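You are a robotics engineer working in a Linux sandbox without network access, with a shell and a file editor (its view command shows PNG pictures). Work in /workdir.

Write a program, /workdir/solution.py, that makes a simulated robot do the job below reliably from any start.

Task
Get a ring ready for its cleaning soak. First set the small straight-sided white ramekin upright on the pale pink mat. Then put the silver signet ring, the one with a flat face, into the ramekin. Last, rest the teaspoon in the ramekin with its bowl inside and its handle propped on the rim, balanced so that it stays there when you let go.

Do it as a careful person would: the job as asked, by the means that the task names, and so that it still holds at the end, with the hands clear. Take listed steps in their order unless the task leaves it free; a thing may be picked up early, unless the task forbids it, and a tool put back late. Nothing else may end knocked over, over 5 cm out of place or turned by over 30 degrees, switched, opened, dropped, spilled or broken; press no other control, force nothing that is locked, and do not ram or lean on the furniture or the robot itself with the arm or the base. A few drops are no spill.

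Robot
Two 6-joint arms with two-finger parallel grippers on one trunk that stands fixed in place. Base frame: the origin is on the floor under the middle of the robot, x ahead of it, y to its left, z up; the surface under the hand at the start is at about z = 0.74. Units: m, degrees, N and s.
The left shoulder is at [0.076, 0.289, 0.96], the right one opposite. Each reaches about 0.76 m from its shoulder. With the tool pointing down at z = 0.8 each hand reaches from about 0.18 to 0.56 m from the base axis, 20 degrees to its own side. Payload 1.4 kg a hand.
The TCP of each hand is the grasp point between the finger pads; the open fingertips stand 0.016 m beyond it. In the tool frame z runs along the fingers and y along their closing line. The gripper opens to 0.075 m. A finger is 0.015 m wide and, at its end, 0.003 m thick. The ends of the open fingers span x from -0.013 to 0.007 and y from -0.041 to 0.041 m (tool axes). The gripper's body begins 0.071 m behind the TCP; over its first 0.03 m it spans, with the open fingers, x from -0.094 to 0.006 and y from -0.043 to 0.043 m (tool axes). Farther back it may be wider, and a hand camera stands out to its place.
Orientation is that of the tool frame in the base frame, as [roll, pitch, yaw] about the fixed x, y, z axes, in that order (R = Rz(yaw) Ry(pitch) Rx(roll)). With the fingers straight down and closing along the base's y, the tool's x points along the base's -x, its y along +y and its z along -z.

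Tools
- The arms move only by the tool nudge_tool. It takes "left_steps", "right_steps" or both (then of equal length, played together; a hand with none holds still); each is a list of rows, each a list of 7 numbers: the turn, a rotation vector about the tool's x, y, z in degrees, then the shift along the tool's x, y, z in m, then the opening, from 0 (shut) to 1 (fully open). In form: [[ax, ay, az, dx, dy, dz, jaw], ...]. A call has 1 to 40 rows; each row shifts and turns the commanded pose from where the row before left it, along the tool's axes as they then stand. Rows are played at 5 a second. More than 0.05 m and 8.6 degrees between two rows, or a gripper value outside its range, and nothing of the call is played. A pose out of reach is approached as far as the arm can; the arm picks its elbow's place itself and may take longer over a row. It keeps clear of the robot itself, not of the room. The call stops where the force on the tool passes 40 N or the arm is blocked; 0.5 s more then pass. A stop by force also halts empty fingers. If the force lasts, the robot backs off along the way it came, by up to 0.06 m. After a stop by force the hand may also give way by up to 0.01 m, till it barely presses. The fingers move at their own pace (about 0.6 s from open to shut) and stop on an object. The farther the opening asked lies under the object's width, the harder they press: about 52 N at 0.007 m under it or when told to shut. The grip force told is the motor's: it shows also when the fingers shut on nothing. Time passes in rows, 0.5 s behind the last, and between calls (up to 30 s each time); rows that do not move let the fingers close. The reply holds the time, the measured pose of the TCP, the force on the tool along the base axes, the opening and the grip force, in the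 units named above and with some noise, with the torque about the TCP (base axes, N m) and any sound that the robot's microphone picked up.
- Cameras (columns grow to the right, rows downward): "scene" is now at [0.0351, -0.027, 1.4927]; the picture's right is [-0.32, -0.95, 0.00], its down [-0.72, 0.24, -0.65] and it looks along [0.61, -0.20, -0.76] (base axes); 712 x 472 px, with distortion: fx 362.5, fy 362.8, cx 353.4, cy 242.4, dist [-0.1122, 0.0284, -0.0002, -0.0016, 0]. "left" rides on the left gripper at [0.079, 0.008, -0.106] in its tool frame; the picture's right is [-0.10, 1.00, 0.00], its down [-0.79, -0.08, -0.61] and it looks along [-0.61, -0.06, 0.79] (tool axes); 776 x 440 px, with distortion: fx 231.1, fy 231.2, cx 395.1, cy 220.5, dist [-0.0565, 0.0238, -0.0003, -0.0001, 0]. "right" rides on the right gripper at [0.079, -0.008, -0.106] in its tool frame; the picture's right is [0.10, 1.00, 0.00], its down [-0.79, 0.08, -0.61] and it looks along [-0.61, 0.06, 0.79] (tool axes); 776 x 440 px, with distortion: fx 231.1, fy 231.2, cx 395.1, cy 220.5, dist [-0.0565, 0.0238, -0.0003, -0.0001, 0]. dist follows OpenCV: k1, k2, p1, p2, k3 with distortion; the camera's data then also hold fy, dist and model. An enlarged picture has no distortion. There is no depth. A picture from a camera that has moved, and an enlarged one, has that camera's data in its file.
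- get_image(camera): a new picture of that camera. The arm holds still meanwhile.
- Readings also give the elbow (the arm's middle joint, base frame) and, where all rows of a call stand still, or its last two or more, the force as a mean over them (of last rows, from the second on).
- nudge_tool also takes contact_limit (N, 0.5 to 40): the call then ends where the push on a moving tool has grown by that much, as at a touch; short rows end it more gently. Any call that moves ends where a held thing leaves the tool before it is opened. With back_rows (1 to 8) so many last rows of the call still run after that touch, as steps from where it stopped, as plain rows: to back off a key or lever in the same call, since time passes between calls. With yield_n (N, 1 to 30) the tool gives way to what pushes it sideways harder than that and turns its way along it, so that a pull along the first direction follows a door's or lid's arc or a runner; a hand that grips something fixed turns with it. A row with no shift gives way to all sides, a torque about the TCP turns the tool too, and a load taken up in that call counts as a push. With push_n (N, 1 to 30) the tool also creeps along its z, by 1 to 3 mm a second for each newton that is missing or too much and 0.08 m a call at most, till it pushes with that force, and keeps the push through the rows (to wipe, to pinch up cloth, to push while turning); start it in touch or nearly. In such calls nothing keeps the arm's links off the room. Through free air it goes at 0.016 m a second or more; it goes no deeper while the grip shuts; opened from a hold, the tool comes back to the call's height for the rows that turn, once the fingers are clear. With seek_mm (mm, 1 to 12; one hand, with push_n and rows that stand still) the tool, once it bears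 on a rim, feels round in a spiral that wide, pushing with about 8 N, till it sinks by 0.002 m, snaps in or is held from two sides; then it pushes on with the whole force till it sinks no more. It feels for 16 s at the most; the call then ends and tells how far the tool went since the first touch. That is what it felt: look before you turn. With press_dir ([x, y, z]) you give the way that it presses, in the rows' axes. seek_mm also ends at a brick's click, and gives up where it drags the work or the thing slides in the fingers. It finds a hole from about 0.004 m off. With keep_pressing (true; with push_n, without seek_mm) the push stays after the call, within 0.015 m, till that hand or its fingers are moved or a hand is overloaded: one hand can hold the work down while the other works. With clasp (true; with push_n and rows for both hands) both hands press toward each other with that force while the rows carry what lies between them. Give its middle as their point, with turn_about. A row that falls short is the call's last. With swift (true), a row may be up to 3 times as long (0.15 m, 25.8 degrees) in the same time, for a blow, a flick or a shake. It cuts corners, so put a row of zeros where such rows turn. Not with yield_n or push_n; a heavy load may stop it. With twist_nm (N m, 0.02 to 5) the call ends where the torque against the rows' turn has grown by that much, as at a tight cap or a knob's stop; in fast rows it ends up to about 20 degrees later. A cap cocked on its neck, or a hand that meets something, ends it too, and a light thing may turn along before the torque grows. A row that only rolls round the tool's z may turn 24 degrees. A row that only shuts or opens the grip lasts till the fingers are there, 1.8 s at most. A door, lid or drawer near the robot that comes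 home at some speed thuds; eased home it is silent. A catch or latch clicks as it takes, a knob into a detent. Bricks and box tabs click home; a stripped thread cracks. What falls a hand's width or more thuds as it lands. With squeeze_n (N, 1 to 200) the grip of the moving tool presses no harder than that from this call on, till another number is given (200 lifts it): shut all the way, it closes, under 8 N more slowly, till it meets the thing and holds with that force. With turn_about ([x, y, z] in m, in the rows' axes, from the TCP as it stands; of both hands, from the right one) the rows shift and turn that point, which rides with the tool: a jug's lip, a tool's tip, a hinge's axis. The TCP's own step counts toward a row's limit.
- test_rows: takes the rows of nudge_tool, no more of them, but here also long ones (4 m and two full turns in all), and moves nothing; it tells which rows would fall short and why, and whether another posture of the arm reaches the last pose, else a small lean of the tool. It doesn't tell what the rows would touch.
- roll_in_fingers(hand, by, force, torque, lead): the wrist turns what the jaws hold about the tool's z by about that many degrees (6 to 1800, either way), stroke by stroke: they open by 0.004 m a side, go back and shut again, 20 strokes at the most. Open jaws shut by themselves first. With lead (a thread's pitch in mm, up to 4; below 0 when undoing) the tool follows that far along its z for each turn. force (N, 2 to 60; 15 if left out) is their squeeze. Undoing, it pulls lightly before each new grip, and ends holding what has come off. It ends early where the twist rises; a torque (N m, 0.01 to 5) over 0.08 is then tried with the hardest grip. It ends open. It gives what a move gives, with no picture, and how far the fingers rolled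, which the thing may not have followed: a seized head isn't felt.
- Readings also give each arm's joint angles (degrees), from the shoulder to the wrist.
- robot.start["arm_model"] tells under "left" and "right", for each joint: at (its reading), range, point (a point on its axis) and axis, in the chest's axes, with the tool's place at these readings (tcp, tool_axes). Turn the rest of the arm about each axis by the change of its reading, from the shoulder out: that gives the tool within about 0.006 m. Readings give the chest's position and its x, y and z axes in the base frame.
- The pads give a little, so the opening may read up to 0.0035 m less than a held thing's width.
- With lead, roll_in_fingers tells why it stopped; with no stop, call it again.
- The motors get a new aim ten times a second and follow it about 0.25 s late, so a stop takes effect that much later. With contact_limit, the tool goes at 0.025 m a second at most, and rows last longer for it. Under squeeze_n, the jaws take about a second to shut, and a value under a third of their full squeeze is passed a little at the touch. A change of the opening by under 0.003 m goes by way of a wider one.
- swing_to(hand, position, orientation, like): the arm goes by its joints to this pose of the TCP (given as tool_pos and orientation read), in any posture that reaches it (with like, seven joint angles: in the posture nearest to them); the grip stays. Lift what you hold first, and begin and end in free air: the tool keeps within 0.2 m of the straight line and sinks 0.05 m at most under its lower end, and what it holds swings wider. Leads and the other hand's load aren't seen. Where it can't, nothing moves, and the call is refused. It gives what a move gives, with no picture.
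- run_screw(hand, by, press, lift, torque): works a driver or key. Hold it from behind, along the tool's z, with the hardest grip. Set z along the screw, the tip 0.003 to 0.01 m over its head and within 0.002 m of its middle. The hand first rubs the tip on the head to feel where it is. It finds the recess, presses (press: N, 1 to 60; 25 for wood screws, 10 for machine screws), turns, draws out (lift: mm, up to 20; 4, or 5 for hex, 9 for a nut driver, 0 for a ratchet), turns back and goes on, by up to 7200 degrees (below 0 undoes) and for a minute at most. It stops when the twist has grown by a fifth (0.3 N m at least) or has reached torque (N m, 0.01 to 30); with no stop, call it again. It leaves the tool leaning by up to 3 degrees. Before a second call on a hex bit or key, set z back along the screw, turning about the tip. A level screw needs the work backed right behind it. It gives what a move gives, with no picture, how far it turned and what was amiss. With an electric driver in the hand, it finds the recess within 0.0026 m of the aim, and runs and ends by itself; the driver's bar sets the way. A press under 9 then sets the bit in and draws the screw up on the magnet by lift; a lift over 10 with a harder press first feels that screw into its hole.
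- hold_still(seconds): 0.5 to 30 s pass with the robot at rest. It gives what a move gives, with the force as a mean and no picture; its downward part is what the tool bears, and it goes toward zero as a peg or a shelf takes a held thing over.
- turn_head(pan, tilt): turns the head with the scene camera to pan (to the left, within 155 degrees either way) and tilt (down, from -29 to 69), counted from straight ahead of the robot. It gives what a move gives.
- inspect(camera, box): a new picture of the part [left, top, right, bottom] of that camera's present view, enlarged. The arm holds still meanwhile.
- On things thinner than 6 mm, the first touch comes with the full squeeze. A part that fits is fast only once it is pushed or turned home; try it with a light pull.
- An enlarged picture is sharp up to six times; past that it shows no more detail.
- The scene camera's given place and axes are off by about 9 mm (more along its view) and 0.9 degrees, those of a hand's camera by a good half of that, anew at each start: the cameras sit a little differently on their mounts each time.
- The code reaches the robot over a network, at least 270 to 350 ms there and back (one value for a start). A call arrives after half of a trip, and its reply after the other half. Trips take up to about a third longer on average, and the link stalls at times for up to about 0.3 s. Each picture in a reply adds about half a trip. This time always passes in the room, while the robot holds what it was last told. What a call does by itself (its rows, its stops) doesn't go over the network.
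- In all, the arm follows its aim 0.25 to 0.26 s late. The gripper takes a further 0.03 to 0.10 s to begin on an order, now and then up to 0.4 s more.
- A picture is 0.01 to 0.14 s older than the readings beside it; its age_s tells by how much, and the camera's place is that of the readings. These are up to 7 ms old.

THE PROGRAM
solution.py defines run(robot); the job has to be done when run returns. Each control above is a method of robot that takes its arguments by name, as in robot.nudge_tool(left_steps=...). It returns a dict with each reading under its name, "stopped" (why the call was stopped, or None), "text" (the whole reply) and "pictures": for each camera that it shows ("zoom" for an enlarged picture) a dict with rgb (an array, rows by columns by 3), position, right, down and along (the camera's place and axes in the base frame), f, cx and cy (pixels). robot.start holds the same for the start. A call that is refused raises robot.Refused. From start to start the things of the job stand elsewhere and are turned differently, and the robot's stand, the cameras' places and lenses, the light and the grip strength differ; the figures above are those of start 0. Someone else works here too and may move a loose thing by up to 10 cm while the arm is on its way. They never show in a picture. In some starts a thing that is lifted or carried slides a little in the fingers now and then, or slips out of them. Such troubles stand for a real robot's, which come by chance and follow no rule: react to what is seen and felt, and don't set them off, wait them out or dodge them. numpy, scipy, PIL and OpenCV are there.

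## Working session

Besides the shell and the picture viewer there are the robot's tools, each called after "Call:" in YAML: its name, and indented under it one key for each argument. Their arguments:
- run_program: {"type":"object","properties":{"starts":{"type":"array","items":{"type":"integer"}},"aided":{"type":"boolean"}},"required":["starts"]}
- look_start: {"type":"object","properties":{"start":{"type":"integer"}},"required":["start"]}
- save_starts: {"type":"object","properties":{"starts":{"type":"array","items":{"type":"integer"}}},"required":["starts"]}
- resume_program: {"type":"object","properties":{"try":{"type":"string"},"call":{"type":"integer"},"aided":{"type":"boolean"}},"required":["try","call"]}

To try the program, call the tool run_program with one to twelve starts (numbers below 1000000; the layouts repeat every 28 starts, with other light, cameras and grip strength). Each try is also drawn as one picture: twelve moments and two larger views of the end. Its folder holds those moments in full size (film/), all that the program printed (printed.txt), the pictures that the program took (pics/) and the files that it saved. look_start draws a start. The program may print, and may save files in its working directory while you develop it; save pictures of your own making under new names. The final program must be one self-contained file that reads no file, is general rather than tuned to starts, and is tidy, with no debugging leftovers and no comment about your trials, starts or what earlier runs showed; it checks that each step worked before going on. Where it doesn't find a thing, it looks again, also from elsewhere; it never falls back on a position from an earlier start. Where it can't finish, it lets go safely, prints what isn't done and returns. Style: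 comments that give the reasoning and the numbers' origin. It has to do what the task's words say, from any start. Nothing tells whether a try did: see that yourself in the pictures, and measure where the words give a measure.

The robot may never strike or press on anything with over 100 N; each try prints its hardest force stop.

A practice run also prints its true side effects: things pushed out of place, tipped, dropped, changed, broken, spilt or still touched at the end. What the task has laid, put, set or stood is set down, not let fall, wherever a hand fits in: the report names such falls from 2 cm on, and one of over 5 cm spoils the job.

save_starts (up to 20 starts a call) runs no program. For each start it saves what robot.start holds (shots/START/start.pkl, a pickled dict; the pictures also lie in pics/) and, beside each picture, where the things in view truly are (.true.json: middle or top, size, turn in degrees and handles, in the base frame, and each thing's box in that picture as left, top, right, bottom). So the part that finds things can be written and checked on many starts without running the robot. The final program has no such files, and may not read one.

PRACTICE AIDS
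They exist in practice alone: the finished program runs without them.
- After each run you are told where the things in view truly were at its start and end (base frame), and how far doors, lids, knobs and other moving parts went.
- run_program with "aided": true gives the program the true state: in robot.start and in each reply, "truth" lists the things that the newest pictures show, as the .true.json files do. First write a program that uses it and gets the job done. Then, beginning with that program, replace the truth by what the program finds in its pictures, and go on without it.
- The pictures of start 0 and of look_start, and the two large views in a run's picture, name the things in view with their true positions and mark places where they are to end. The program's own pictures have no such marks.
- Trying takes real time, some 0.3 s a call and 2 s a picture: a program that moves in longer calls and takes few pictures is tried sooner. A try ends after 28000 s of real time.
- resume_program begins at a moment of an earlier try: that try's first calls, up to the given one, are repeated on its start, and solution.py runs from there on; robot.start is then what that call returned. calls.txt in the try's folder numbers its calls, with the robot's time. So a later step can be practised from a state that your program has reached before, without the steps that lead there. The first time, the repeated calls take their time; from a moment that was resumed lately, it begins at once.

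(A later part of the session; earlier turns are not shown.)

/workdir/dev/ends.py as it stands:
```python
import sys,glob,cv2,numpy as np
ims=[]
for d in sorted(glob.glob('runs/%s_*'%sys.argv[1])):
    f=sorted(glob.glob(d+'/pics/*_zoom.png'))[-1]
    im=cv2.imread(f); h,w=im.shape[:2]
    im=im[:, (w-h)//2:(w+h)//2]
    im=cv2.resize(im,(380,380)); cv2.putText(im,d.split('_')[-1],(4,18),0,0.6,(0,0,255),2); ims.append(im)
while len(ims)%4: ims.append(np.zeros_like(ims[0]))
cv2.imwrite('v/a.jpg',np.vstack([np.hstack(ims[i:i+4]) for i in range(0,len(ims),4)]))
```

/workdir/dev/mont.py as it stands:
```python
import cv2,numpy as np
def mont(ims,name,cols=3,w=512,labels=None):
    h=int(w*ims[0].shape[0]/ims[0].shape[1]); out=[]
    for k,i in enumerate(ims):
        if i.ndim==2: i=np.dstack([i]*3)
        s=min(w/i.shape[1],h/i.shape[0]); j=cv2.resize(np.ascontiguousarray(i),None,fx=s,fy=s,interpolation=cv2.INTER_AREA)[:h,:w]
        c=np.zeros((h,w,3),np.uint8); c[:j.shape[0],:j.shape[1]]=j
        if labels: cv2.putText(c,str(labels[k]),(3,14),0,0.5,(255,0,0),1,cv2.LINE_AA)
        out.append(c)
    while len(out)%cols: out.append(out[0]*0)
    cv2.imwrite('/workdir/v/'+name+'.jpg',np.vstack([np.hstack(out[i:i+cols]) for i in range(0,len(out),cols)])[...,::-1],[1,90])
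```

View /workdir/v/a.jpg

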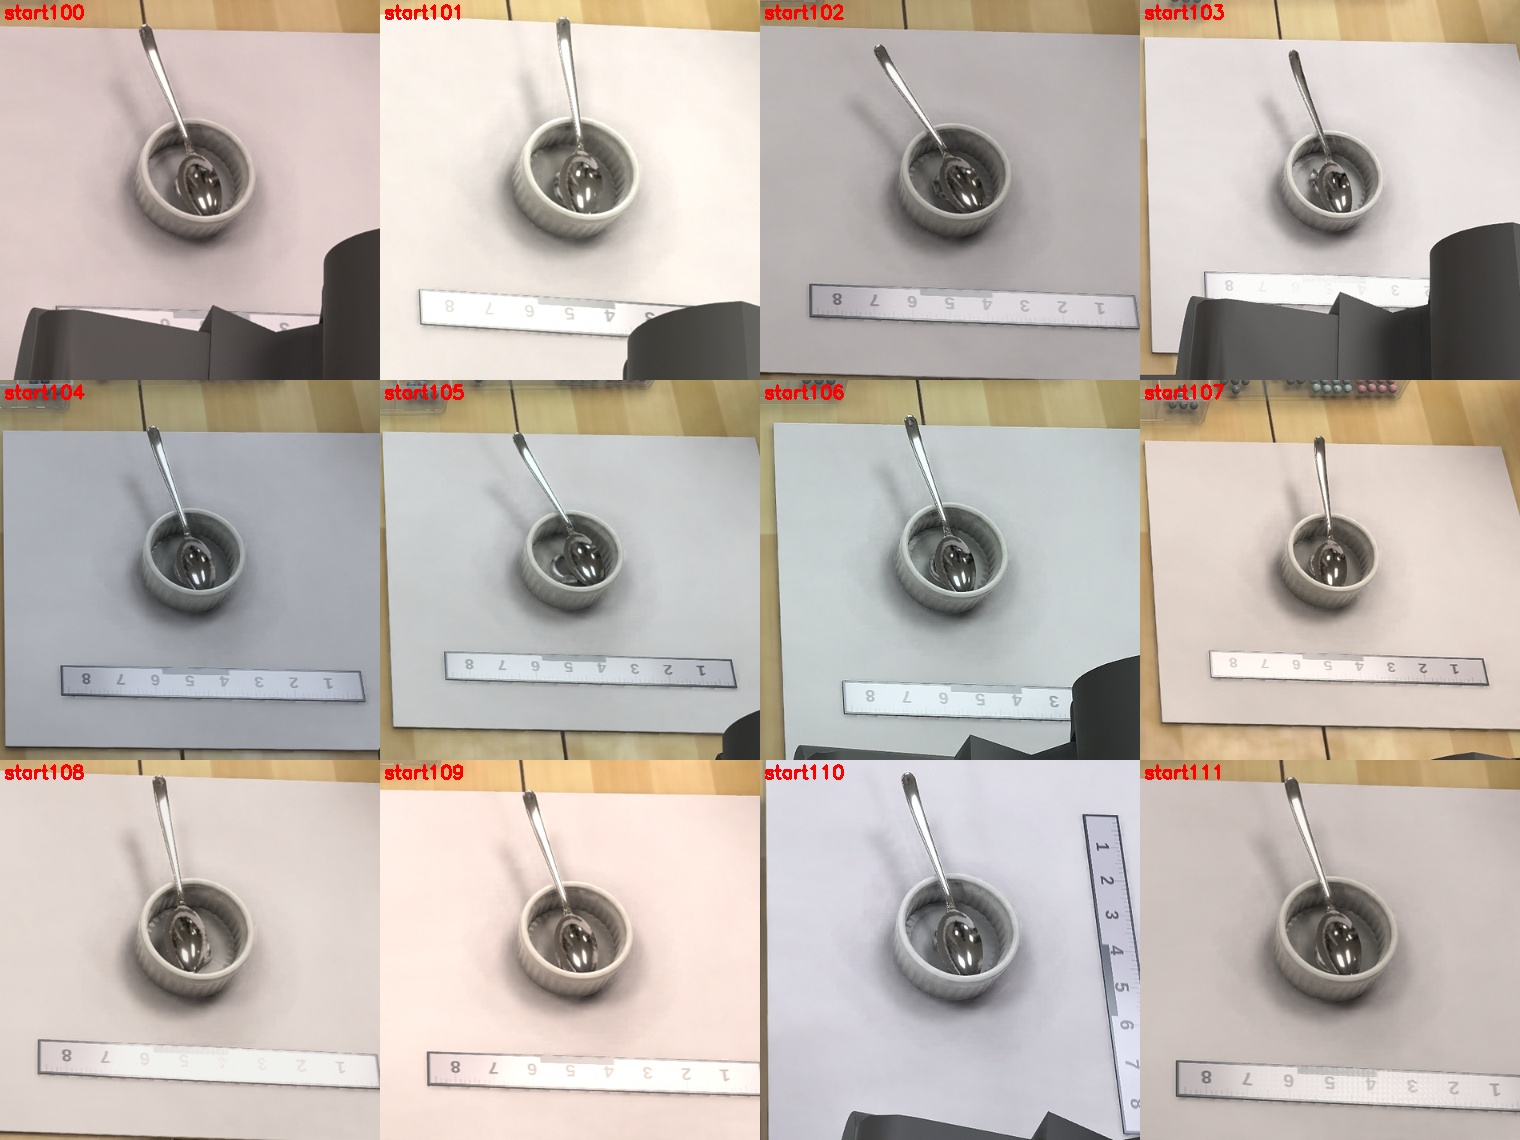

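Call:
run_program:
  starts: [112,113,114,115,116,117,118,119,120,121,122,123]

```text
start 112: the program ran to its end; ended at 188 s after 101 calls; force stops 0; side effects: none; picture: runs/028_start112/film.png
truly, at the start (base frame, m): bead dish middle [0.469, -0.054, 0.761], turned 84.0 degrees; pink bead mat middle [0.438, -0.298, 0.742], turned 88.0 degrees; silver signet ring middle [0.428, 0.15, 0.748], turned -99.0 degrees; bead spoon middle [0.668, 0.096, 0.747], turned 158.0 degrees; short ruler middle [0.35, -0.286, 0.745], turned 88.0 degrees; long ruler middle [0.37, 0.068, 0.745], turned 95.0 degrees; blue bead mat middle [0.408, 0.068, 0.742], turned 89.0 degrees; spring bead stopper middle [0.467, 0.15, 0.749], turned 90.0 degrees; spring bead stopper middle [0.467, 0.21, 0.749], turned 90.0 degrees; silver loop earring middle [0.453, -0.457, 1.122], turned 90.0 degrees; silver disc earring middle [0.419, -0.509, 1.134], turned 90.0 degrees; wire script pendant middle [0.416, -0.531, 1.108], turned 90.0 degrees
truly, at the end (base frame, m): bead dish middle [0.439, -0.278, 0.761], turned 43.0 degrees; pink bead mat middle [0.438, -0.298, 0.742], turned 88.0 degrees; silver signet ring middle [0.438, -0.281, 0.756], turned -127.0 degrees; bead spoon middle [0.475, -0.279, 0.778], turned -180.0 degrees; short ruler middle [0.35, -0.286, 0.745], turned 88.0 degrees; measuring jug middle [0.51, 0.54, 0.812], turned 30.0 degrees; ultrasonic cleaner plug middle [0.282, 0.78, 0.835], turned 90.0 degrees; long ruler middle [0.371, 0.068, 0.745], turned 96.0 degrees; spring bead stopper middle [0.467, 0.21, 0.749], turned 90.0 degrees
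truly, parts that move: rear top drawer slides from 0 (shut) to 305 (open) mm: 0 at the start, 0 to 0 on the way, 0 at the end
Done: the ramekin is on the pink mat, with the ring in it and the spoon propped on its rim.

start 113: the program ran to its end; ended at 227 s after 127 calls; force stops 0; side effects: none; picture: runs/028_start113/film.png
truly, at the start (base frame, m): bead dish middle [0.384, 0.099, 0.761], turned -41.0 degrees; pink bead mat middle [0.388, -0.198, 0.742], turned 88.0 degrees; silver signet ring middle [0.441, 0.195, 0.748], turned -146.0 degrees; bead spoon middle [0.568, 0.166, 0.747], turned -10.0 degrees; long ruler middle [0.32, 0.168, 0.745], turned 95.0 degrees; short ruler middle [0.3, -0.186, 0.745], turned 88.0 degrees; blue bead mat middle [0.358, 0.168, 0.742], turned 89.0 degrees; spring bead stopper middle [0.417, 0.25, 0.749], turned 90.0 degrees; spring bead stopper middle [0.417, 0.31, 0.749], turned 90.0 degrees; silver loop earring middle [0.403, -0.357, 1.122], turned 90.0 degrees; purple bracelet middle [0.63, 0.395, 0.852], turned 90.0 degrees; silver disc earring middle [0.369, -0.409, 1.134], turned 90.0 degrees; bracelet arm middle [0.63, 0.37, 0.81], turned 90.0 degrees; wire script pendant middle [0.366, -0.431, 1.108], turned 90.0 degrees; beaded tassel earring middle [0.341, -0.461, 0.832], turned 90.0 degrees; branch earring stand middle [0.332, -0.437, 0.966], turned 90.0 degrees
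truly, at the end (base frame, m): bead dish middle [0.39, -0.178, 0.761], turned -22.0 degrees; pink bead mat middle [0.388, -0.198, 0.742], turned 88.0 degrees; silver signet ring middle [0.383, -0.18, 0.756], turned -179.0 degrees; bead spoon middle [0.431, -0.17, 0.779], turned -165.0 degrees; short ruler middle [0.3, -0.186, 0.745], turned 88.0 degrees; long ruler middle [0.321, 0.169, 0.745], turned 95.0 degrees; spring bead stopper middle [0.417, 0.31, 0.749], turned 90.0 degrees; spring bead stopper middle [0.417, 0.25, 0.749], turned 90.0 degrees; blue bead mat middle [0.358, 0.168, 0.742], turned 89.0 degrees; silver loop earring middle [0.403, -0.357, 1.122], turned 90.0 degrees; silver disc earring middle [0.369, -0.409, 1.134], turned 90.0 degrees; branch earring stand middle [0.332, -0.437, 0.966], turned 90.0 degrees; wire script pendant middle [0.366, -0.431, 1.108], turned 90.0 degrees; beaded tassel earring middle [0.341, -0.461, 0.832], turned 90.0 degrees; measuring jug middle [0.46, 0.64, 0.812], turned 30.0 degrees
truly, parts that move: rear top drawer slides from 0 (shut) to 305 (open) mm: 0 at the start, 0 to 0 on the way, 0 at the end; far bead box lid turns from 0 (shut) to 115 (open) degrees: -0 at the start, -0 to -0 on the way, -0 at the end; near bead box lid turns from 0 (shut) to 115 (open) degrees: -0 at the start, -0 to -0 on the way, -0 at the end; silver link turns from 0 (shut) to 75 (open) degrees: 0 at the start, 0 to 0 on the way, 0 at the end; silver link turns from 0 (shut) to 75 (open) degrees: -0.1 at the start, -0.1 to -0.1 on the way, -0.1 at the end; silver link turns from 0 (shut) to 75 (open) degrees: -0 at the start, -0 to -0 on the way, -0 at the end
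Done: the ramekin is on the pink mat, with the ring in it and the spoon propped on its rim.

start 114: the program ran to its end; ended at 203 s after 115 calls; force stops 0; side effects: none; picture: runs/028_start114/film.png
truly, at the start (base frame, m): bead dish middle [0.427, -0.029, 0.761], turned 173.0 degrees; pink bead mat middle [0.388, -0.248, 0.742], turned 89.0 degrees; silver signet ring middle [0.438, 0.044, 0.748], turned -180.0 degrees; bead spoon middle [0.645, 0.119, 0.747], turned -123.0 degrees; short ruler middle [0.3, -0.235, 0.745], turned 88.0 degrees; long ruler middle [0.32, 0.118, 0.745], turned 95.0 degrees; blue bead mat middle [0.358, 0.118, 0.742], turned 89.0 degrees; spring bead stopper middle [0.417, 0.2, 0.749], turned 90.0 degrees; silver loop earring middle [0.403, -0.406, 1.122], turned 90.0 degrees; spring bead stopper middle [0.417, 0.26, 0.749], turned 90.0 degrees; silver disc earring middle [0.369, -0.459, 1.134], turned 90.0 degrees; beaded tassel earring middle [0.342, -0.511, 0.832], turned 90.0 degrees; far bead box lid middle [0.679, -0.06, 0.778], turned to -0.0 degrees (shut 0.0, open 115.0); branch earring stand middle [0.332, -0.486, 0.966], turned 90.0 degrees; rear top drawer middle [0.377, -0.349, 0.609], slid to 0.0 (shut 0.0, open 0.305); far bead box middle [0.679, -0.059, 0.758], turned 90.0 degrees
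truly, at the end (base frame, m): bead dish middle [0.391, -0.23, 0.761], turned -155.0 degrees; pink bead mat middle [0.388, -0.249, 0.742], turned 88.0 degrees; silver signet ring middle [0.39, -0.235, 0.756], turned 152.0 degrees; bead spoon middle [0.441, -0.216, 0.782], turned -160.0 degrees; short ruler middle [0.3, -0.236, 0.745], turned 88.0 degrees; spring bead stopper middle [0.417, 0.26, 0.749], turned 90.0 degrees; measuring jug middle [0.46, 0.59, 0.812], turned 30.0 degrees; long ruler middle [0.32, 0.118, 0.745], turned 95.0 degrees; spring bead stopper middle [0.417, 0.2, 0.749], turned 90.0 degrees; silver loop earring middle [0.403, -0.406, 1.122], turned 90.0 degrees; blue bead mat middle [0.358, 0.118, 0.742], turned 89.0 degrees
truly, parts that move: far bead box lid turns from 0 (shut) to 115 (open) degrees: -0 at the start, -0 to -0 on the way, -0 at the end; rear top drawer slides from 0 (shut) to 305 (open) mm: 0 at the start, 0 to 0 on the way, 0 at the end
Looking again, as the right arm stopped (stopped in row 9 (right hand): the held thing left the tool; the commanded pose is now the measured one).
Looking again, as the spoon is not in the fingers.
Done: the ramekin is on the pink mat, with the ring in it and the spoon propped on its rim.

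start 115: the program ran to its end; ended at 191 s after 107 calls; force stops 0; side effects: none; picture: runs/028_start115/film.png
truly, at the start (base frame, m): bead dish middle [0.343, 0.054, 0.763], turned -61.0 degrees; pink bead mat middle [0.388, -0.248, 0.742], turned 89.0 degrees; silver signet ring middle [0.385, 0.119, 0.748], turned -108.0 degrees; bead spoon middle [0.591, 0.106, 0.747], turned -15.0 degrees; long ruler middle [0.32, 0.118, 0.745], turned 95.0 degrees; blue bead mat middle [0.358, 0.118, 0.742], turned 89.0 degrees; short ruler middle [0.3, -0.235, 0.745], turned 88.0 degrees; spring bead stopper middle [0.417, 0.2, 0.749], turned 90.0 degrees; spring bead stopper middle [0.417, 0.26, 0.749], turned 90.0 degrees; silver loop earring middle [0.403, -0.406, 1.122], turned 90.0 degrees; silver disc earring middle [0.369, -0.459, 1.134], turned 90.0 degrees; wire script pendant middle [0.366, -0.481, 1.108], turned 90.0 degrees; purple bracelet middle [0.63, 0.345, 0.852], turned 90.0 degrees; far bead box lid middle [0.679, -0.06, 0.778], turned to -0.0 degrees (shut 0.0, open 115.0); beaded tassel earring middle [0.342, -0.511, 0.832], turned 90.0 degrees; bracelet arm middle [0.63, 0.32, 0.81], turned 90.0 degrees
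truly, at the end (base frame, m): bead dish middle [0.387, -0.229, 0.761], turned -76.0 degrees; pink bead mat middle [0.388, -0.248, 0.742], turned 89.0 degrees; silver signet ring middle [0.385, -0.231, 0.756], turned -142.0 degrees; bead spoon middle [0.427, -0.218, 0.779], turned -166.0 degrees; short ruler middle [0.3, -0.235, 0.745], turned 88.0 degrees; spring bead stopper middle [0.417, 0.26, 0.749], turned 90.0 degrees; measuring jug middle [0.46, 0.59, 0.812], turned 30.0 degrees; long ruler middle [0.32, 0.118, 0.745], turned 95.0 degrees; spring bead stopper middle [0.417, 0.2, 0.749], turned 90.0 degrees; silver loop earring middle [0.403, -0.406, 1.122], turned 90.0 degrees; blue bead mat middle [0.358, 0.118, 0.742], turned 89.0 degrees; wire script pendant middle [0.366, -0.481, 1.108], turned 90.0 degrees
truly, parts that move: far bead box lid turns from 0 (shut) to 115 (open) degrees: -0 at the start, -0 to -0 on the way, -0 at the end; rear top drawer slides from 0 (shut) to 305 (open) mm: 0 at the start, 0 to 0 on the way, 0 at the end; near bead box lid turns from 0 (shut) to 115 (open) degrees: -0 at the start, -0 to -0 on the way, -0 at the end; rear middle drawer slides from 0 (shut) to 305 (open) mm: 0 at the start, 0 to 0 on the way, 0 at the end; silver link turns from 0 (shut) to 75 (open) degrees: 0 at the start, 0 to 0 on the way, 0 at the end; silver link turns from 0 (shut) to 75 (open) degrees: -0.1 at the start, -0.1 to -0.1 on the way, -0.1 at the end; silver link turns from 0 (shut) to 75 (open) degrees: -0 at the start, -0 to -0 on the way, -0 at the end
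Looking again, as the ring is not where it was.
Done: the ramekin is on the pink mat, with the ring in it and the spoon propped on its rim.

start 116: the program ran to its end; ended at 242 s after 131 calls; force stops 0; side effects: none; picture: runs/028_start116/film.png
truly, at the start (base frame, m): bead dish middle [0.422, -0.005, 0.761], turned 104.0 degrees; pink bead mat middle [0.388, -0.248, 0.742], turned 89.0 degrees; silver signet ring middle [0.458, 0.078, 0.748], turned -104.0 degrees; bead spoon middle [0.605, 0.121, 0.747], turned -90.0 degrees; short ruler middle [0.3, -0.235, 0.745], turned 88.0 degrees; long ruler middle [0.32, 0.118, 0.745], turned 95.0 degrees; blue bead mat middle [0.358, 0.118, 0.742], turned 89.0 degrees; spring bead stopper middle [0.417, 0.2, 0.749], turned 90.0 degrees; spring bead stopper middle [0.417, 0.26, 0.749], turned 90.0 degrees; silver loop earring middle [0.403, -0.406, 1.122], turned 90.0 degrees; silver disc earring middle [0.369, -0.459, 1.134], turned 90.0 degrees; wire script pendant middle [0.366, -0.481, 1.108], turned 90.0 degrees; beaded tassel earring middle [0.342, -0.511, 0.832], turned 90.0 degrees; branch earring stand middle [0.332, -0.486, 0.966], turned 90.0 degrees; purple bracelet middle [0.63, 0.345, 0.852], turned 90.0 degrees; rear top drawer middle [0.377, -0.349, 0.609], slid to 0.0 (shut 0.0, open 0.305)
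truly, at the end (base frame, m): bead dish middle [0.389, -0.229, 0.761], turned 44.0 degrees; pink bead mat middle [0.388, -0.248, 0.742], turned 89.0 degrees; bead spoon middle [0.425, -0.22, 0.778], turned -168.0 degrees; short ruler middle [0.3, -0.235, 0.745], turned 88.0 degrees; spring bead stopper middle [0.417, 0.26, 0.749], turned 90.0 degrees; measuring jug middle [0.46, 0.59, 0.812], turned 30.0 degrees; long ruler middle [0.32, 0.118, 0.745], turned 95.0 degrees; spring bead stopper middle [0.417, 0.2, 0.749], turned 90.0 degrees; silver loop earring middle [0.403, -0.406, 1.122], turned 90.0 degrees; blue bead mat middle [0.358, 0.118, 0.742], turned 89.0 degrees; silver disc earring middle [0.369, -0.459, 1.134], turned 90.0 degrees; wire script pendant middle [0.366, -0.481, 1.108], turned 90.0 degrees; branch earring stand middle [0.332, -0.486, 0.966], turned 90.0 degrees; beaded tassel earring middle [0.342, -0.511, 0.832], turned 90.0 degrees
truly, parts that move: rear top drawer slides from 0 (shut) to 305 (open) mm: 0 at the start, 0 to 0 on the way, 0 at the end
Looking again, as the ring is not where it was.
Looking again, as the left arm stopped (stopped in row 10 (left hand): the held thing left the tool; the commanded pose is now the measured one).
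Done: the ramekin is on the pink mat, with the ring in it and the spoon propped on its rim.

start 117: the program ran to its end; ended at 204 s after 106 calls; force stops 0; side effects: none; picture: runs/028_start117/film.png
truly, at the start (base frame, m): bead dish middle [0.46, -0.035, 0.761], turned -166.0 degrees; pink bead mat middle [0.438, -0.298, 0.742], turned 89.0 degrees; silver signet ring middle [0.423, 0.105, 0.748], turned 56.0 degrees; bead spoon middle [0.659, 0.081, 0.747], turned -81.0 degrees; long ruler middle [0.37, 0.068, 0.745], turned 95.0 degrees; blue bead mat middle [0.408, 0.068, 0.742], turned 89.0 degrees; spring bead stopper middle [0.467, 0.15, 0.749], turned 90.0 degrees; short ruler middle [0.35, -0.285, 0.745], turned 88.0 degrees; spring bead stopper middle [0.467, 0.21, 0.749], turned 90.0 degrees; silver loop earring middle [0.453, -0.456, 1.122], turned 90.0 degrees; purple bracelet middle [0.68, 0.295, 0.852], turned 90.0 degrees; silver disc earring middle [0.419, -0.509, 1.134], turned 90.0 degrees; wire script pendant middle [0.416, -0.531, 1.108], turned 90.0 degrees; bracelet arm middle [0.68, 0.27, 0.81], turned 90.0 degrees
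truly, at the end (base frame, m): bead dish middle [0.439, -0.278, 0.761], turned 164.0 degrees; pink bead mat middle [0.438, -0.298, 0.742], turned 89.0 degrees; silver signet ring middle [0.437, -0.277, 0.756], turned 10.0 degrees; bead spoon middle [0.477, -0.279, 0.778], turned 180.0 degrees; short ruler middle [0.35, -0.285, 0.745], turned 88.0 degrees; measuring jug middle [0.51, 0.54, 0.812], turned 30.0 degrees; ultrasonic cleaner plug middle [0.282, 0.78, 0.835], turned 90.0 degrees; long ruler middle [0.37, 0.068, 0.745], turned 95.0 degrees; spring bead stopper middle [0.467, 0.21, 0.749], turned 90.0 degrees
truly, parts that move: rear top drawer slides from 0 (shut) to 305 (open) mm: 0 at the start, 0 to 0 on the way, 0 at the end
Looking again, as the spoon is not where it was.
Done: the ramekin is on the pink mat, with the ring in it and the spoon propped on its rim.

start 118: the program ran to its end; ended at 271 s after 149 calls; force stops 0; side effects: none; picture: runs/028_start118/film.png
truly, at the start (base frame, m): bead dish middle [0.219, 0.201, 0.763], turned 152.0 degrees; pink bead mat middle [0.414, 0.064, 0.742], turned 133.0 degrees; silver signet ring middle [0.224, 0.336, 0.748], turned -143.0 degrees; bead spoon middle [0.342, 0.564, 0.747], turned -137.0 degrees; short ruler middle [0.344, 0.01, 0.745], turned 133.0 degrees; blue bead mat middle [0.134, 0.301, 0.742], turned 134.0 degrees; long ruler middle [0.107, 0.275, 0.745], turned 140.0 degrees; silver loop earring middle [0.537, -0.038, 1.122], turned 135.0 degrees; far bead box lid middle [0.487, 0.402, 0.778], turned to -0.0 degrees (shut 0.0, open 115.0); silver disc earring middle [0.55, -0.099, 1.134], turned 135.0 degrees; far bead box middle [0.487, 0.403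, 0.758], turned 135.0 degrees; wire script pendant middle [0.564, -0.117, 1.108], turned 135.0 degrees; beaded tassel earring middle [0.567, -0.155, 0.832], turned 135.0 degrees; purple bracelet middle [0.166, 0.654, 0.852], turned 135.0 degrees; branch earring stand middle [0.543, -0.145, 0.966], turned 135.0 degrees; rear top drawer middle [0.478, -0.016, 0.609], slid to 0.0 (shut 0.0, open 0.305)
truly, at the end (base frame, m): bead dish middle [0.393, 0.083, 0.761], turned 101.0 degrees; pink bead mat middle [0.414, 0.064, 0.742], turned 133.0 degrees; silver signet ring middle [0.224, 0.336, 0.748], turned -143.0 degrees; bead spoon middle [0.342, 0.564, 0.747], turned -137.0 degrees; blue bead mat middle [0.134, 0.301, 0.742], turned 134.0 degrees; long ruler middle [0.107, 0.275, 0.745], turned 140.0 degrees; purple bracelet middle [0.166, 0.654, 0.852], turned 135.0 degrees; navy blue bead middle [0.352, 0.379, 0.748], turned 67.0 degrees; bracelet arm middle [0.184, 0.636, 0.81], turned 135.0 degrees; navy blue bead middle [0.359, 0.386, 0.748], turned 25.0 degrees; navy blue bead middle [0.359, 0.372, 0.748], turned -177.0 degrees; navy blue bead middle [0.367, 0.379, 0.748], turned -23.0 degrees; navy blue bead middle [0.366, 0.365, 0.748], turned -17.0 degrees; navy blue bead middle [0.374, 0.387, 0.748], turned -25.0 degrees; navy blue bead middle [0.373, 0.372, 0.748], turned -10.0 degrees; navy blue bead middle [0.374, 0.358, 0.748], turned -57.0 degrees
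truly, parts that move: far bead box lid turns from 0 (shut) to 115 (open) degrees: -0 at the start, -0 to -0 on the way, -0 at the end; rear top drawer slides from 0 (shut) to 305 (open) mm: 0 at the start, 0 to 0 on the way, 0 at the end; near bead box lid turns from 0 (shut) to 115 (open) degrees: -0 at the start, -0 to -0 on the way, -0 at the end
Looking again, as no arm can get at the ring.
Looking again, as no arm can get at the ring.
Looking again, as no arm can get at the ring.
Looking again, as no arm can get at the ring.
Looking again, as no arm can get at the ring.
Looking again, as no arm can get at the ring.
Looking again, as no arm can get at the ring.
Looking again, as no arm can get at the ring.
Looking again, as no arm can get at the ring.
Looking again, as no arm can get at the ring.
Looking again, as no arm can get at the ring.
Looking again, as no arm can get at the ring.
Looking again, as no arm can get at the ring.
Looking again, as no arm can get at the ring.
Looking again, as no arm can get at the ring.
Looking again, as no arm can get at the ring.
Looking again, as no arm can get at the ring.
Looking again, as no arm can get at the ring.
Looking again, as no arm can get at the ring.
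Not done: putting the ring into it; propping the spoon on its rim.

start 119: the program ran to its end; ended at 229 s after 125 calls; force stops 0; side effects: none; picture: runs/028_start119/film.png
truly, at the start (base frame, m): bead dish middle [0.407, -0.024, 0.761], turned 169.0 degrees; pink bead mat middle [0.388, -0.298, 0.742], turned 88.0 degrees; silver signet ring middle [0.44, 0.053, 0.748], turned 156.0 degrees; bead spoon middle [0.626, 0.082, 0.747], turned -60.0 degrees; long ruler middle [0.32, 0.068, 0.745], turned 95.0 degrees; short ruler middle [0.3, -0.286, 0.745], turned 88.0 degrees; blue bead mat middle [0.358, 0.068, 0.742], turned 89.0 degrees; silver loop earring middle [0.403, -0.457, 1.122], turned 90.0 degrees; spring bead stopper middle [0.417, 0.15, 0.749], turned 90.0 degrees; spring bead stopper middle [0.417, 0.21, 0.749], turned 90.0 degrees; silver disc earring middle [0.369, -0.509, 1.134], turned 90.0 degrees; beaded tassel earring middle [0.341, -0.561, 0.832], turned 90.0 degrees; branch earring stand middle [0.332, -0.537, 0.966], turned 90.0 degrees; purple bracelet middle [0.63, 0.295, 0.852], turned 90.0 degrees
truly, at the end (base frame, m): bead dish middle [0.394, -0.273, 0.761], turned 110.0 degrees; pink bead mat middle [0.388, -0.298, 0.742], turned 88.0 degrees; silver signet ring middle [0.388, -0.275, 0.756], turned 90.0 degrees; bead spoon middle [0.432, -0.274, 0.778], turned -179.0 degrees; short ruler middle [0.3, -0.286, 0.745], turned 88.0 degrees; measuring jug middle [0.46, 0.54, 0.812], turned 30.0 degrees; long ruler middle [0.32, 0.068, 0.745], turned 95.0 degrees; spring bead stopper middle [0.416, 0.21, 0.749], turned 90.0 degrees; blue bead mat middle [0.358, 0.068, 0.742], turned 89.0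 degrees; spring bead stopper middle [0.416, 0.15, 0.749], turned 90.0 degrees
truly, parts that move: rear top drawer slides from 0 (shut) to 305 (open) mm: 0 at the start, 0 to 0 on the way, 0 at the end
Looking again, as the right arm stopped (stopped in row 10 (right hand): the held thing left the tool; the commanded pose is now the measured one).
Done: the ramekin is on the pink mat, with the ring in it and the spoon propped on its rim.

start 120: the program ran to its end; ended at 168 s after 97 calls; force stops 0; side effects: none; picture: runs/028_start120/film.png
truly, at the start (base frame, m): bead dish middle [0.341, 0.13, 0.763], turned -70.0 degrees; pink bead mat middle [0.388, -0.198, 0.742], turned 88.0 degrees; silver signet ring middle [0.376, 0.075, 0.748], turned 91.0 degrees; bead spoon middle [0.556, 0.164, 0.747], turned -118.0 degrees; long ruler middle [0.32, 0.168, 0.745], turned 95.0 degrees; blue bead mat middle [0.358, 0.168, 0.742], turned 89.0 degrees; spring bead stopper middle [0.417, 0.25, 0.749], turned 90.0 degrees; spring bead stopper middle [0.417, 0.31, 0.749], turned 90.0 degrees; short ruler middle [0.3, -0.186, 0.745], turned 88.0 degrees; silver loop earring middle [0.403, -0.357, 1.122], turned 90.0 degrees; purple bracelet middle [0.63, 0.395, 0.852], turned 90.0 degrees; silver disc earring middle [0.369, -0.409, 1.134], turned 90.0 degrees; wire script pendant middle [0.366, -0.431, 1.108], turned 90.0 degrees; bracelet arm middle [0.63, 0.37, 0.81], turned 90.0 degrees; beaded tassel earring middle [0.341, -0.461, 0.832], turned 90.0 degrees
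truly, at the end (base frame, m): bead dish middle [0.389, -0.18, 0.761], turned -70.0 degrees; pink bead mat middle [0.388, -0.198, 0.742], turned 88.0 degrees; silver signet ring middle [0.388, -0.182, 0.756], turned 60.0 degrees; bead spoon middle [0.426, -0.173, 0.778], turned -166.0 degrees; short ruler middle [0.3, -0.186, 0.745], turned 88.0 degrees; spring bead stopper middle [0.417, 0.31, 0.749], turned 90.0 degrees; long ruler middle [0.32, 0.168, 0.745], turned 95.0 degrees; silver loop earring middle [0.403, -0.357, 1.122], turned 90.0 degrees; spring bead stopper middle [0.417, 0.25, 0.749], turned 90.0 degrees; blue bead mat middle [0.358, 0.168, 0.742], turned 89.0 degrees; silver disc earring middle [0.369, -0.409, 1.134], turned 90.0 degrees; wire script pendant middle [0.366, -0.431, 1.108], turned 90.0 degrees; branch earring stand middle [0.332, -0.437, 0.966], turned 90.0 degrees; beaded tassel earring middle [0.341, -0.461, 0.832], turned 90.0 degrees; measuring jug middle [0.46, 0.64, 0.812], turned 30.0 degrees
truly, parts that move: far bead box lid turns from 0 (shut) to 115 (open) degrees: -0 at the start, -0 to -0 on the way, -0 at the end; rear top drawer slides from 0 (shut) to 305 (open) mm: 0 at the start, 0 to 0 on the way, 0 at the end; near bead box lid turns from 0 (shut) to 115 (open) degrees: -0 at the start, -0 to -0 on the way, -0 at the end; silver link turns from 0 (shut) to 75 (open) degrees: -0.1 at the start, -0.1 to -0.1 on the way, -0.1 at the end; silver link turns from 0 (shut) to 75 (open) degrees: 0 at the start, 0 to 0 on the way, 0 at the end
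Done: the ramekin is on the pink mat, with the ring in it and the spoon propped on its rim.

start 121: the program ran to its end; ended at 198 s after 116 calls; force stops 0; side effects: none; picture: runs/028_start121/film.png
truly, at the start (base frame, m): bead dish middle [0.425, -0.019, 0.761], turned 25.0 degrees; pink bead mat middle [0.388, -0.248, 0.742], turned 89.0 degrees; silver signet ring middle [0.379, 0.1, 0.748], turned -44.0 degrees; bead spoon middle [0.588, 0.096, 0.747], turned 160.0 degrees; long ruler middle [0.32, 0.118, 0.745], turned 95.0 degrees; blue bead mat middle [0.358, 0.118, 0.742], turned 89.0 degrees; short ruler middle [0.3, -0.235, 0.745], turned 88.0 degrees; spring bead stopper middle [0.417, 0.2, 0.749], turned 90.0 degrees; spring bead stopper middle [0.417, 0.26, 0.749], turned 90.0 degrees; silver loop earring middle [0.403, -0.406, 1.122], turned 90.0 degrees; silver disc earring middle [0.369, -0.459, 1.134], turned 90.0 degrees; wire script pendant middle [0.366, -0.481, 1.108], turned 90.0 degrees; beaded tassel earring middle [0.342, -0.511, 0.832], turned 90.0 degrees; purple bracelet middle [0.63, 0.345, 0.852], turned 90.0 degrees; branch earring stand middle [0.332, -0.486, 0.966], turned 90.0 degrees; rear top drawer middle [0.377, -0.349, 0.609], slid to 0.0 (shut 0.0, open 0.305)
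truly, at the end (base frame, m): bead dish middle [0.392, -0.228, 0.761], turned 58.0 degrees; pink bead mat middle [0.388, -0.248, 0.742], turned 89.0 degrees; silver signet ring middle [0.387, -0.228, 0.756], turned -77.0 degrees; bead spoon middle [0.416, -0.19, 0.782], turned -102.0 degrees; short ruler middle [0.3, -0.235, 0.745], turned 88.0 degrees; spring bead stopper middle [0.417, 0.26, 0.749], turned 90.0 degrees; measuring jug middle [0.46, 0.59, 0.812], turned 30.0 degrees; long ruler middle [0.32, 0.118, 0.745], turned 95.0 degrees; spring bead stopper middle [0.417, 0.2, 0.749], turned 90.0 degrees; silver loop earring middle [0.403, -0.406, 1.122], turned 90.0 degrees; blue bead mat middle [0.358, 0.118, 0.742], turned 89.0 degrees; silver disc earring middle [0.369, -0.459, 1.134], turned 90.0 degrees; wire script pendant middle [0.366, -0.481, 1.108], turned 90.0 degrees
truly, parts that move: rear top drawer slides from 0 (shut) to 305 (open) mm: 0 at the start, 0 to 0 on the way, 0 at the end
Looking again, as the right arm stopped (stopped in row 10 (right hand): the held thing left the tool; the commanded pose is now the measured one).
Looking again, as the spoon is not where it was.
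Looking again, as the spoon is not where it was.
Done: the ramekin is on the pink mat, with the ring in it and the spoon propped on its rim.

start 122: the program ran to its end; ended at 179 s after 100 calls; force stops 0; side effects: none; picture: runs/028_start122/film.png
truly, at the start (base frame, m): bead dish middle [0.412, 0.028, 0.761], turned -141.0 degrees; pink bead mat middle [0.388, -0.198, 0.742], turned 88.0 degrees; silver signet ring middle [0.419, 0.137, 0.748], turned 8.0 degrees; bead spoon middle [0.616, 0.184, 0.747], turned -52.0 degrees; long ruler middle [0.32, 0.168, 0.745], turned 95.0 degrees; blue bead mat middle [0.358, 0.168, 0.742], turned 89.0 degrees; short ruler middle [0.3, -0.186, 0.745], turned 88.0 degrees; spring bead stopper middle [0.417, 0.25, 0.749], turned 90.0 degrees; spring bead stopper middle [0.417, 0.31, 0.749], turned 90.0 degrees; beaded tassel earring middle [0.341, -0.461, 0.832], turned 90.0 degrees; branch earring stand middle [0.332, -0.437, 0.966], turned 90.0 degrees; silver link middle [0.602, -0.406, 1.078], turned to -0.1 degrees (shut 0.0, open 75.0); silver link middle [0.573, -0.434, 1.075], turned to 0.0 degrees (shut 0.0, open 75.0); rear top drawer middle [0.376, -0.299, 0.609], slid to 0.0 (shut 0.0, open 0.305); purple bracelet middle [0.63, 0.395, 0.852], turned 90.0 degrees; silver link middle [0.545, -0.484, 1.073], turned to -0.0 degrees (shut 0.0, open 75.0)
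truly, at the end (base frame, m): bead dish middle [0.389, -0.179, 0.761], turned -124.0 degrees; pink bead mat middle [0.388, -0.198, 0.742], turned 88.0 degrees; silver signet ring middle [0.386, -0.18, 0.756], turned -10.0 degrees; bead spoon middle [0.426, -0.168, 0.779], turned -165.0 degrees; short ruler middle [0.3, -0.186, 0.745], turned 88.0 degrees; long ruler middle [0.321, 0.169, 0.745], turned 95.0 degrees; spring bead stopper middle [0.417, 0.31, 0.749], turned 90.0 degrees; spring bead stopper middle [0.417, 0.25, 0.749], turned 90.0 degrees; silver loop earring middle [0.403, -0.357, 1.122], turned 90.0 degrees; blue bead mat middle [0.358, 0.168, 0.742], turned 89.0 degrees; silver disc earring middle [0.369, -0.409, 1.134], turned 90.0 degrees; branch earring stand middle [0.332, -0.437, 0.966], turned 90.0 degrees; wire script pendant middle [0.366, -0.431, 1.108], turned 90.0 degrees; beaded tassel earring middle [0.341, -0.461, 0.832], turned 90.0 degrees; measuring jug middle [0.46, 0.64, 0.812], turned 30.0 degrees
truly, parts that move: silver link turns from 0 (shut) to 75 (open) degrees: -0.1 at the start, -0.1 to -0.1 on the way, -0.1 at the end; silver link turns from 0 (shut) to 75 (open) degrees: 0 at the start, 0 to 0 on the way, 0 at the end; rear top drawer slides from 0 (shut) to 305 (open) mm: 0 at the start, 0 to 0 on the way, 0 at the end; silver link turns from 0 (shut) to 75 (open) degrees: -0 at the start, -0 to -0 on the way, -0 at the end; far bead box lid turns from 0 (shut) to 115 (open) degrees: -0 at the start, -0 to -0 on the way, -0 at the end; near bead box lid turns from 0 (shut) to 115 (open) degrees: -0 at the start, -0 to -0 on the way, -0 at the end
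Done: the ramekin is on the pink mat, with the ring in it and the spoon propped on its rim.

start 123: the program ran to its end; ended at 191 s after 106 calls; force stops 0; side effects: none; picture: runs/028_start123/film.png
truly, at the start (base frame, m): bead dish middle [0.343, 0.053, 0.763], turned 42.0 degrees; pink bead mat middle [0.388, -0.248, 0.742], turned 88.0 degrees; silver signet ring middle [0.439, 0.089, 0.748], turned -144.0 degrees; bead spoon middle [0.614, 0.093, 0.747], turned 11.0 degrees; long ruler middle [0.32, 0.118, 0.745], turned 95.0 degrees; blue bead mat middle [0.358, 0.118, 0.742], turned 89.0 degrees; spring bead stopper middle [0.417, 0.2, 0.749], turned 90.0 degrees; short ruler middle [0.3, -0.236, 0.745], turned 88.0 degrees; spring bead stopper middle [0.417, 0.26, 0.749], turned 90.0 degrees; purple bracelet middle [0.63, 0.345, 0.852], turned 90.0 degrees; beaded tassel earring middle [0.341, -0.511, 0.832], turned 90.0 degrees; bracelet arm middle [0.63, 0.32, 0.81], turned 90.0 degrees; branch earring stand middle [0.332, -0.487, 0.966], turned 90.0 degrees; far bead box lid middle [0.679, -0.06, 0.778], turned to -0.0 degrees (shut 0.0, open 115.0); rear top drawer middle [0.376, -0.349, 0.609], slid to 0.0 (shut 0.0, open 0.305); silver link middle [0.602, -0.456, 1.078], turned to -0.1 degrees (shut 0.0, open 75.0)
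truly, at the end (base frame, m): bead dish middle [0.389, -0.228, 0.761], turned 28.0 degrees; pink bead mat middle [0.388, -0.248, 0.742], turned 89.0 degrees; silver signet ring middle [0.39, -0.228, 0.756], turned -174.0 degrees; bead spoon middle [0.428, -0.221, 0.779], turned -161.0 degrees; short ruler middle [0.3, -0.236, 0.745], turned 88.0 degrees; spring bead stopper middle [0.417, 0.26, 0.749], turned 90.0 degrees; measuring jug middle [0.46, 0.59, 0.812], turned 30.0 degrees; long ruler middle [0.321, 0.118, 0.745], turned 95.0 degrees; spring bead stopper middle [0.417, 0.2, 0.749], turned 90.0 degrees; silver loop earring middle [0.403, -0.407, 1.122], turned 90.0 degrees; blue bead mat middle [0.358, 0.118, 0.742], turned 89.0 degrees; branch earring stand middle [0.332, -0.487, 0.966], turned 90.0 degrees
truly, parts that move: far bead box lid turns from 0 (shut) to 115 (open) degrees: -0 at the start, -0 to -0 on the way, -0 at the end; rear top drawer slides from 0 (shut) to 305 (open) mm: 0 at the start, 0 to 0 on the way, 0 at the end; silver link turns from 0 (shut) to 75 (open) degrees: -0.1 at the start, -0.1 to -0.1 on the way, -0.1 at the end; near bead box lid turns from 0 (shut) to 115 (open) degrees: -0 at the start, -0 to -0 on the way, -0 at the end; rear middle drawer slides from 0 (shut) to 305 (open) mm: 0 at the start, 0 to 0 on the way, 0 at the end; silver link turns from 0 (shut) to 75 (open) degrees: -0.1 at the start, -0.1 to -0.1 on the way, -0.1 at the end; silver link turns from 0 (shut) to 75 (open) degrees: 0 at the start, 0 to 0 on the way, 0 at the end; silver link turns from 0 (shut) to 75 (open) degrees: -0 at the start, -0 to -0 on the way, -0 at the end
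Done: the ramekin is on the pink mat, with the ring in it and the spoon propped on its rim.
```

```bash
cd /workdir; python3 dev/ends.py 028; ls runs | grep -E "start(6|34|62|90|118)$"; cat dev/off.py; cat dev/replan.py; ls runs/028_start118/pics | head -40
```

```text
014_start6
015_start6
016_start6
017_start6
018_start6
025_start34
026_start62
026_start90
028_start118
import sys, pickle, numpy as np, cv2
sys.path.insert(0,'/workdir/dev')
import prog as P
from mont import mont
np.set_printoptions(precision=4, suppress=True, linewidth=200)
def load(run):
    return pickle.load(open(f'/workdir/runs/{run}/rec.pkl','rb'))
def view(run, r):
    p=dict(r['pic']); p['rgb']=cv2.imread(f'/workdir/runs/{run}/im/%03d.jpg'%r['n'])[...,::-1]
    v=P.View(p)
    c=r.get('cam')
    if c is not None:
        v.position,v.axes=c[0],c[1]
        if len(c)>3:
            for finger in v.project(P.finger_corners(c[3]), c[5], c[6]):
                for piece in np.concatenate([finger[:-1], finger[1:]], 1):
                    cv2.fillConvexPoly(v.clear, cv2.convexHull(np.rint(piece).astype(np.int32)), 0)
    return v
def crop(v, centre, half, pts=(), size=500):
    c=v.project(np.array(centre[:3])); s=size/(2*half)
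    M=np.array([[s,0,size/2-s*c[0]],[0,s,size/2-s*c[1]]])
    im=cv2.warpAffine(v.rgb,M,(size,size),flags=cv2.INTER_CUBIC).clip(0,255).astype(np.uint8).copy()
    for k,q in enumerate(pts):
        for u in v.project(q.reshape(-1,3)):
            u=M@np.r_[u,1]
            if np.isfinite(u).all() and abs(u).max()<5000: cv2.circle(im,(int(u[0]*8),int(u[1]*8)),8,[(255,0,0),(0,255,0),(0,80,255),(255,255,0)][k%4],-1,cv2.LINE_AA,3)
    return im
class FakeRobot:
    def __init__(s,run,r):
        s.p=dict(r['pic']); s.p['rgb']=cv2.imread(f'/workdir/runs/{run}/im/%03d.jpg'%r['n'])[...,::-1]
    def get_image(s,camera): return {'pictures':{'scene':s.p}}
def bench(run,r): return P.Bench(FakeRobot(run,r))
def topview(b,pts=()):
    im=b.view.resample(b.view.rgb,b.points,0); im[b.high]=im[b.high]*0.6+[100,0,0]; im[b.low]=im[b.low]*0.6+[0,0,100]
    im=im.astype(np.uint8)
    for k,q in enumerate(pts): im[b.index(q.reshape(-1,3))]=[(0,255,0),(255,255,0),(255,0,255)][k%3]
    return im[230:620,80:650][::-1,::-1]
# replans every logged TRANSFER of the given runs with the present code
import sys,re; sys.path.insert(0,'/workdir/dev'); sys.path.insert(0,'/workdir')
from off import *
from spy import fp
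class Rb: start=pickle.load(open('/workdir/shots/9/start.pkl','rb'))
job=P.Job(Rb); all_ways=P.grid(0,0,0,range(0,360,15),0,0)
def pp(s):
    v=[float(x) for x in s.replace('|',' ').split()]; return np.r_[np.array(v[:3])/1e3,v[3:]]
for run in sys.argv[2:]:
    run=run.split('/')[-1]; R=load(run); L=open('/workdir/runs/'+run+'/out.txt').read().split('\n'); ram=None; seen=set()
    for k,l in enumerate(L):
        m=re.search(r'pic (\d+) scene $',l)
        if m: n=int(m[1]); ram=None
        m=re.search(r'fit ramekin \S+ \((.*)\)',l)
        if m and ram is None: ram=pp(m[1])
        m=re.search(r'TRANSFER (\w+) \((.*)\)',l)
        if m and m[1] in sys.argv[1] and m[1] not in seen:
            seen.add(m[1]); job.bench=bench(run,R[n]); th=getattr(P,m[1].upper()); pose=pp(m[2]); pl=P.Planner(job,th,pose,ram)
            goals={'spoon':lambda:P.compose(ram+all_ways,P.PROPPED),'ring':lambda:P.raised(ram,P.FLOOR)+all_ways,'ramekin':lambda:job.place_for_ramekin(ram)+all_ways}[th.name]()
            r=pl.route(th.holds,goals,0); kind='D' if r else 'A'; r=r or pl.lay_aside(goals[0])
            old=[x for x in L[k+1:k+3] if 'ROUTE' in x and 'None' not in x]
            o=re.sub(r"['(),]|hold|goal|\.\d",'',old[0].split(m[1])[1]) if old else ''
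            new='None' if not r else re.sub(r"['(),]|\.\d",'','%s %s %s'%(r[0].side,fp(r[1]),fp(r[2])))
            print(run[4:].ljust(8),m[1][:4],kind,new.ljust(48),'' if new.split()==o.split() else ' was'+o)
000_left.json
000_left.png
000_right.json
000_right.png
000_scene.json
000_scene.png
005_scene.json
005_scene.png
006_zoom.json
006_zoom.png
010_right.json
010_right.png
013_right.json
013_right.png
019_right.json
019_right.png
033_scene.json
033_scene.png
034_zoom.json
034_zoom.png
035_zoom.json
035_zoom.png
036_zoom.json
036_zoom.png
042_scene.json
042_scene.png
043_zoom.json
043_zoom.png
044_zoom.json
044_zoom.png
045_zoom.json
045_zoom.png
051_scene.json
051_scene.png
052_zoom.json
052_zoom.png
053_zoom.json
053_zoom.png
054_zoom.json
054_zoom.png
```

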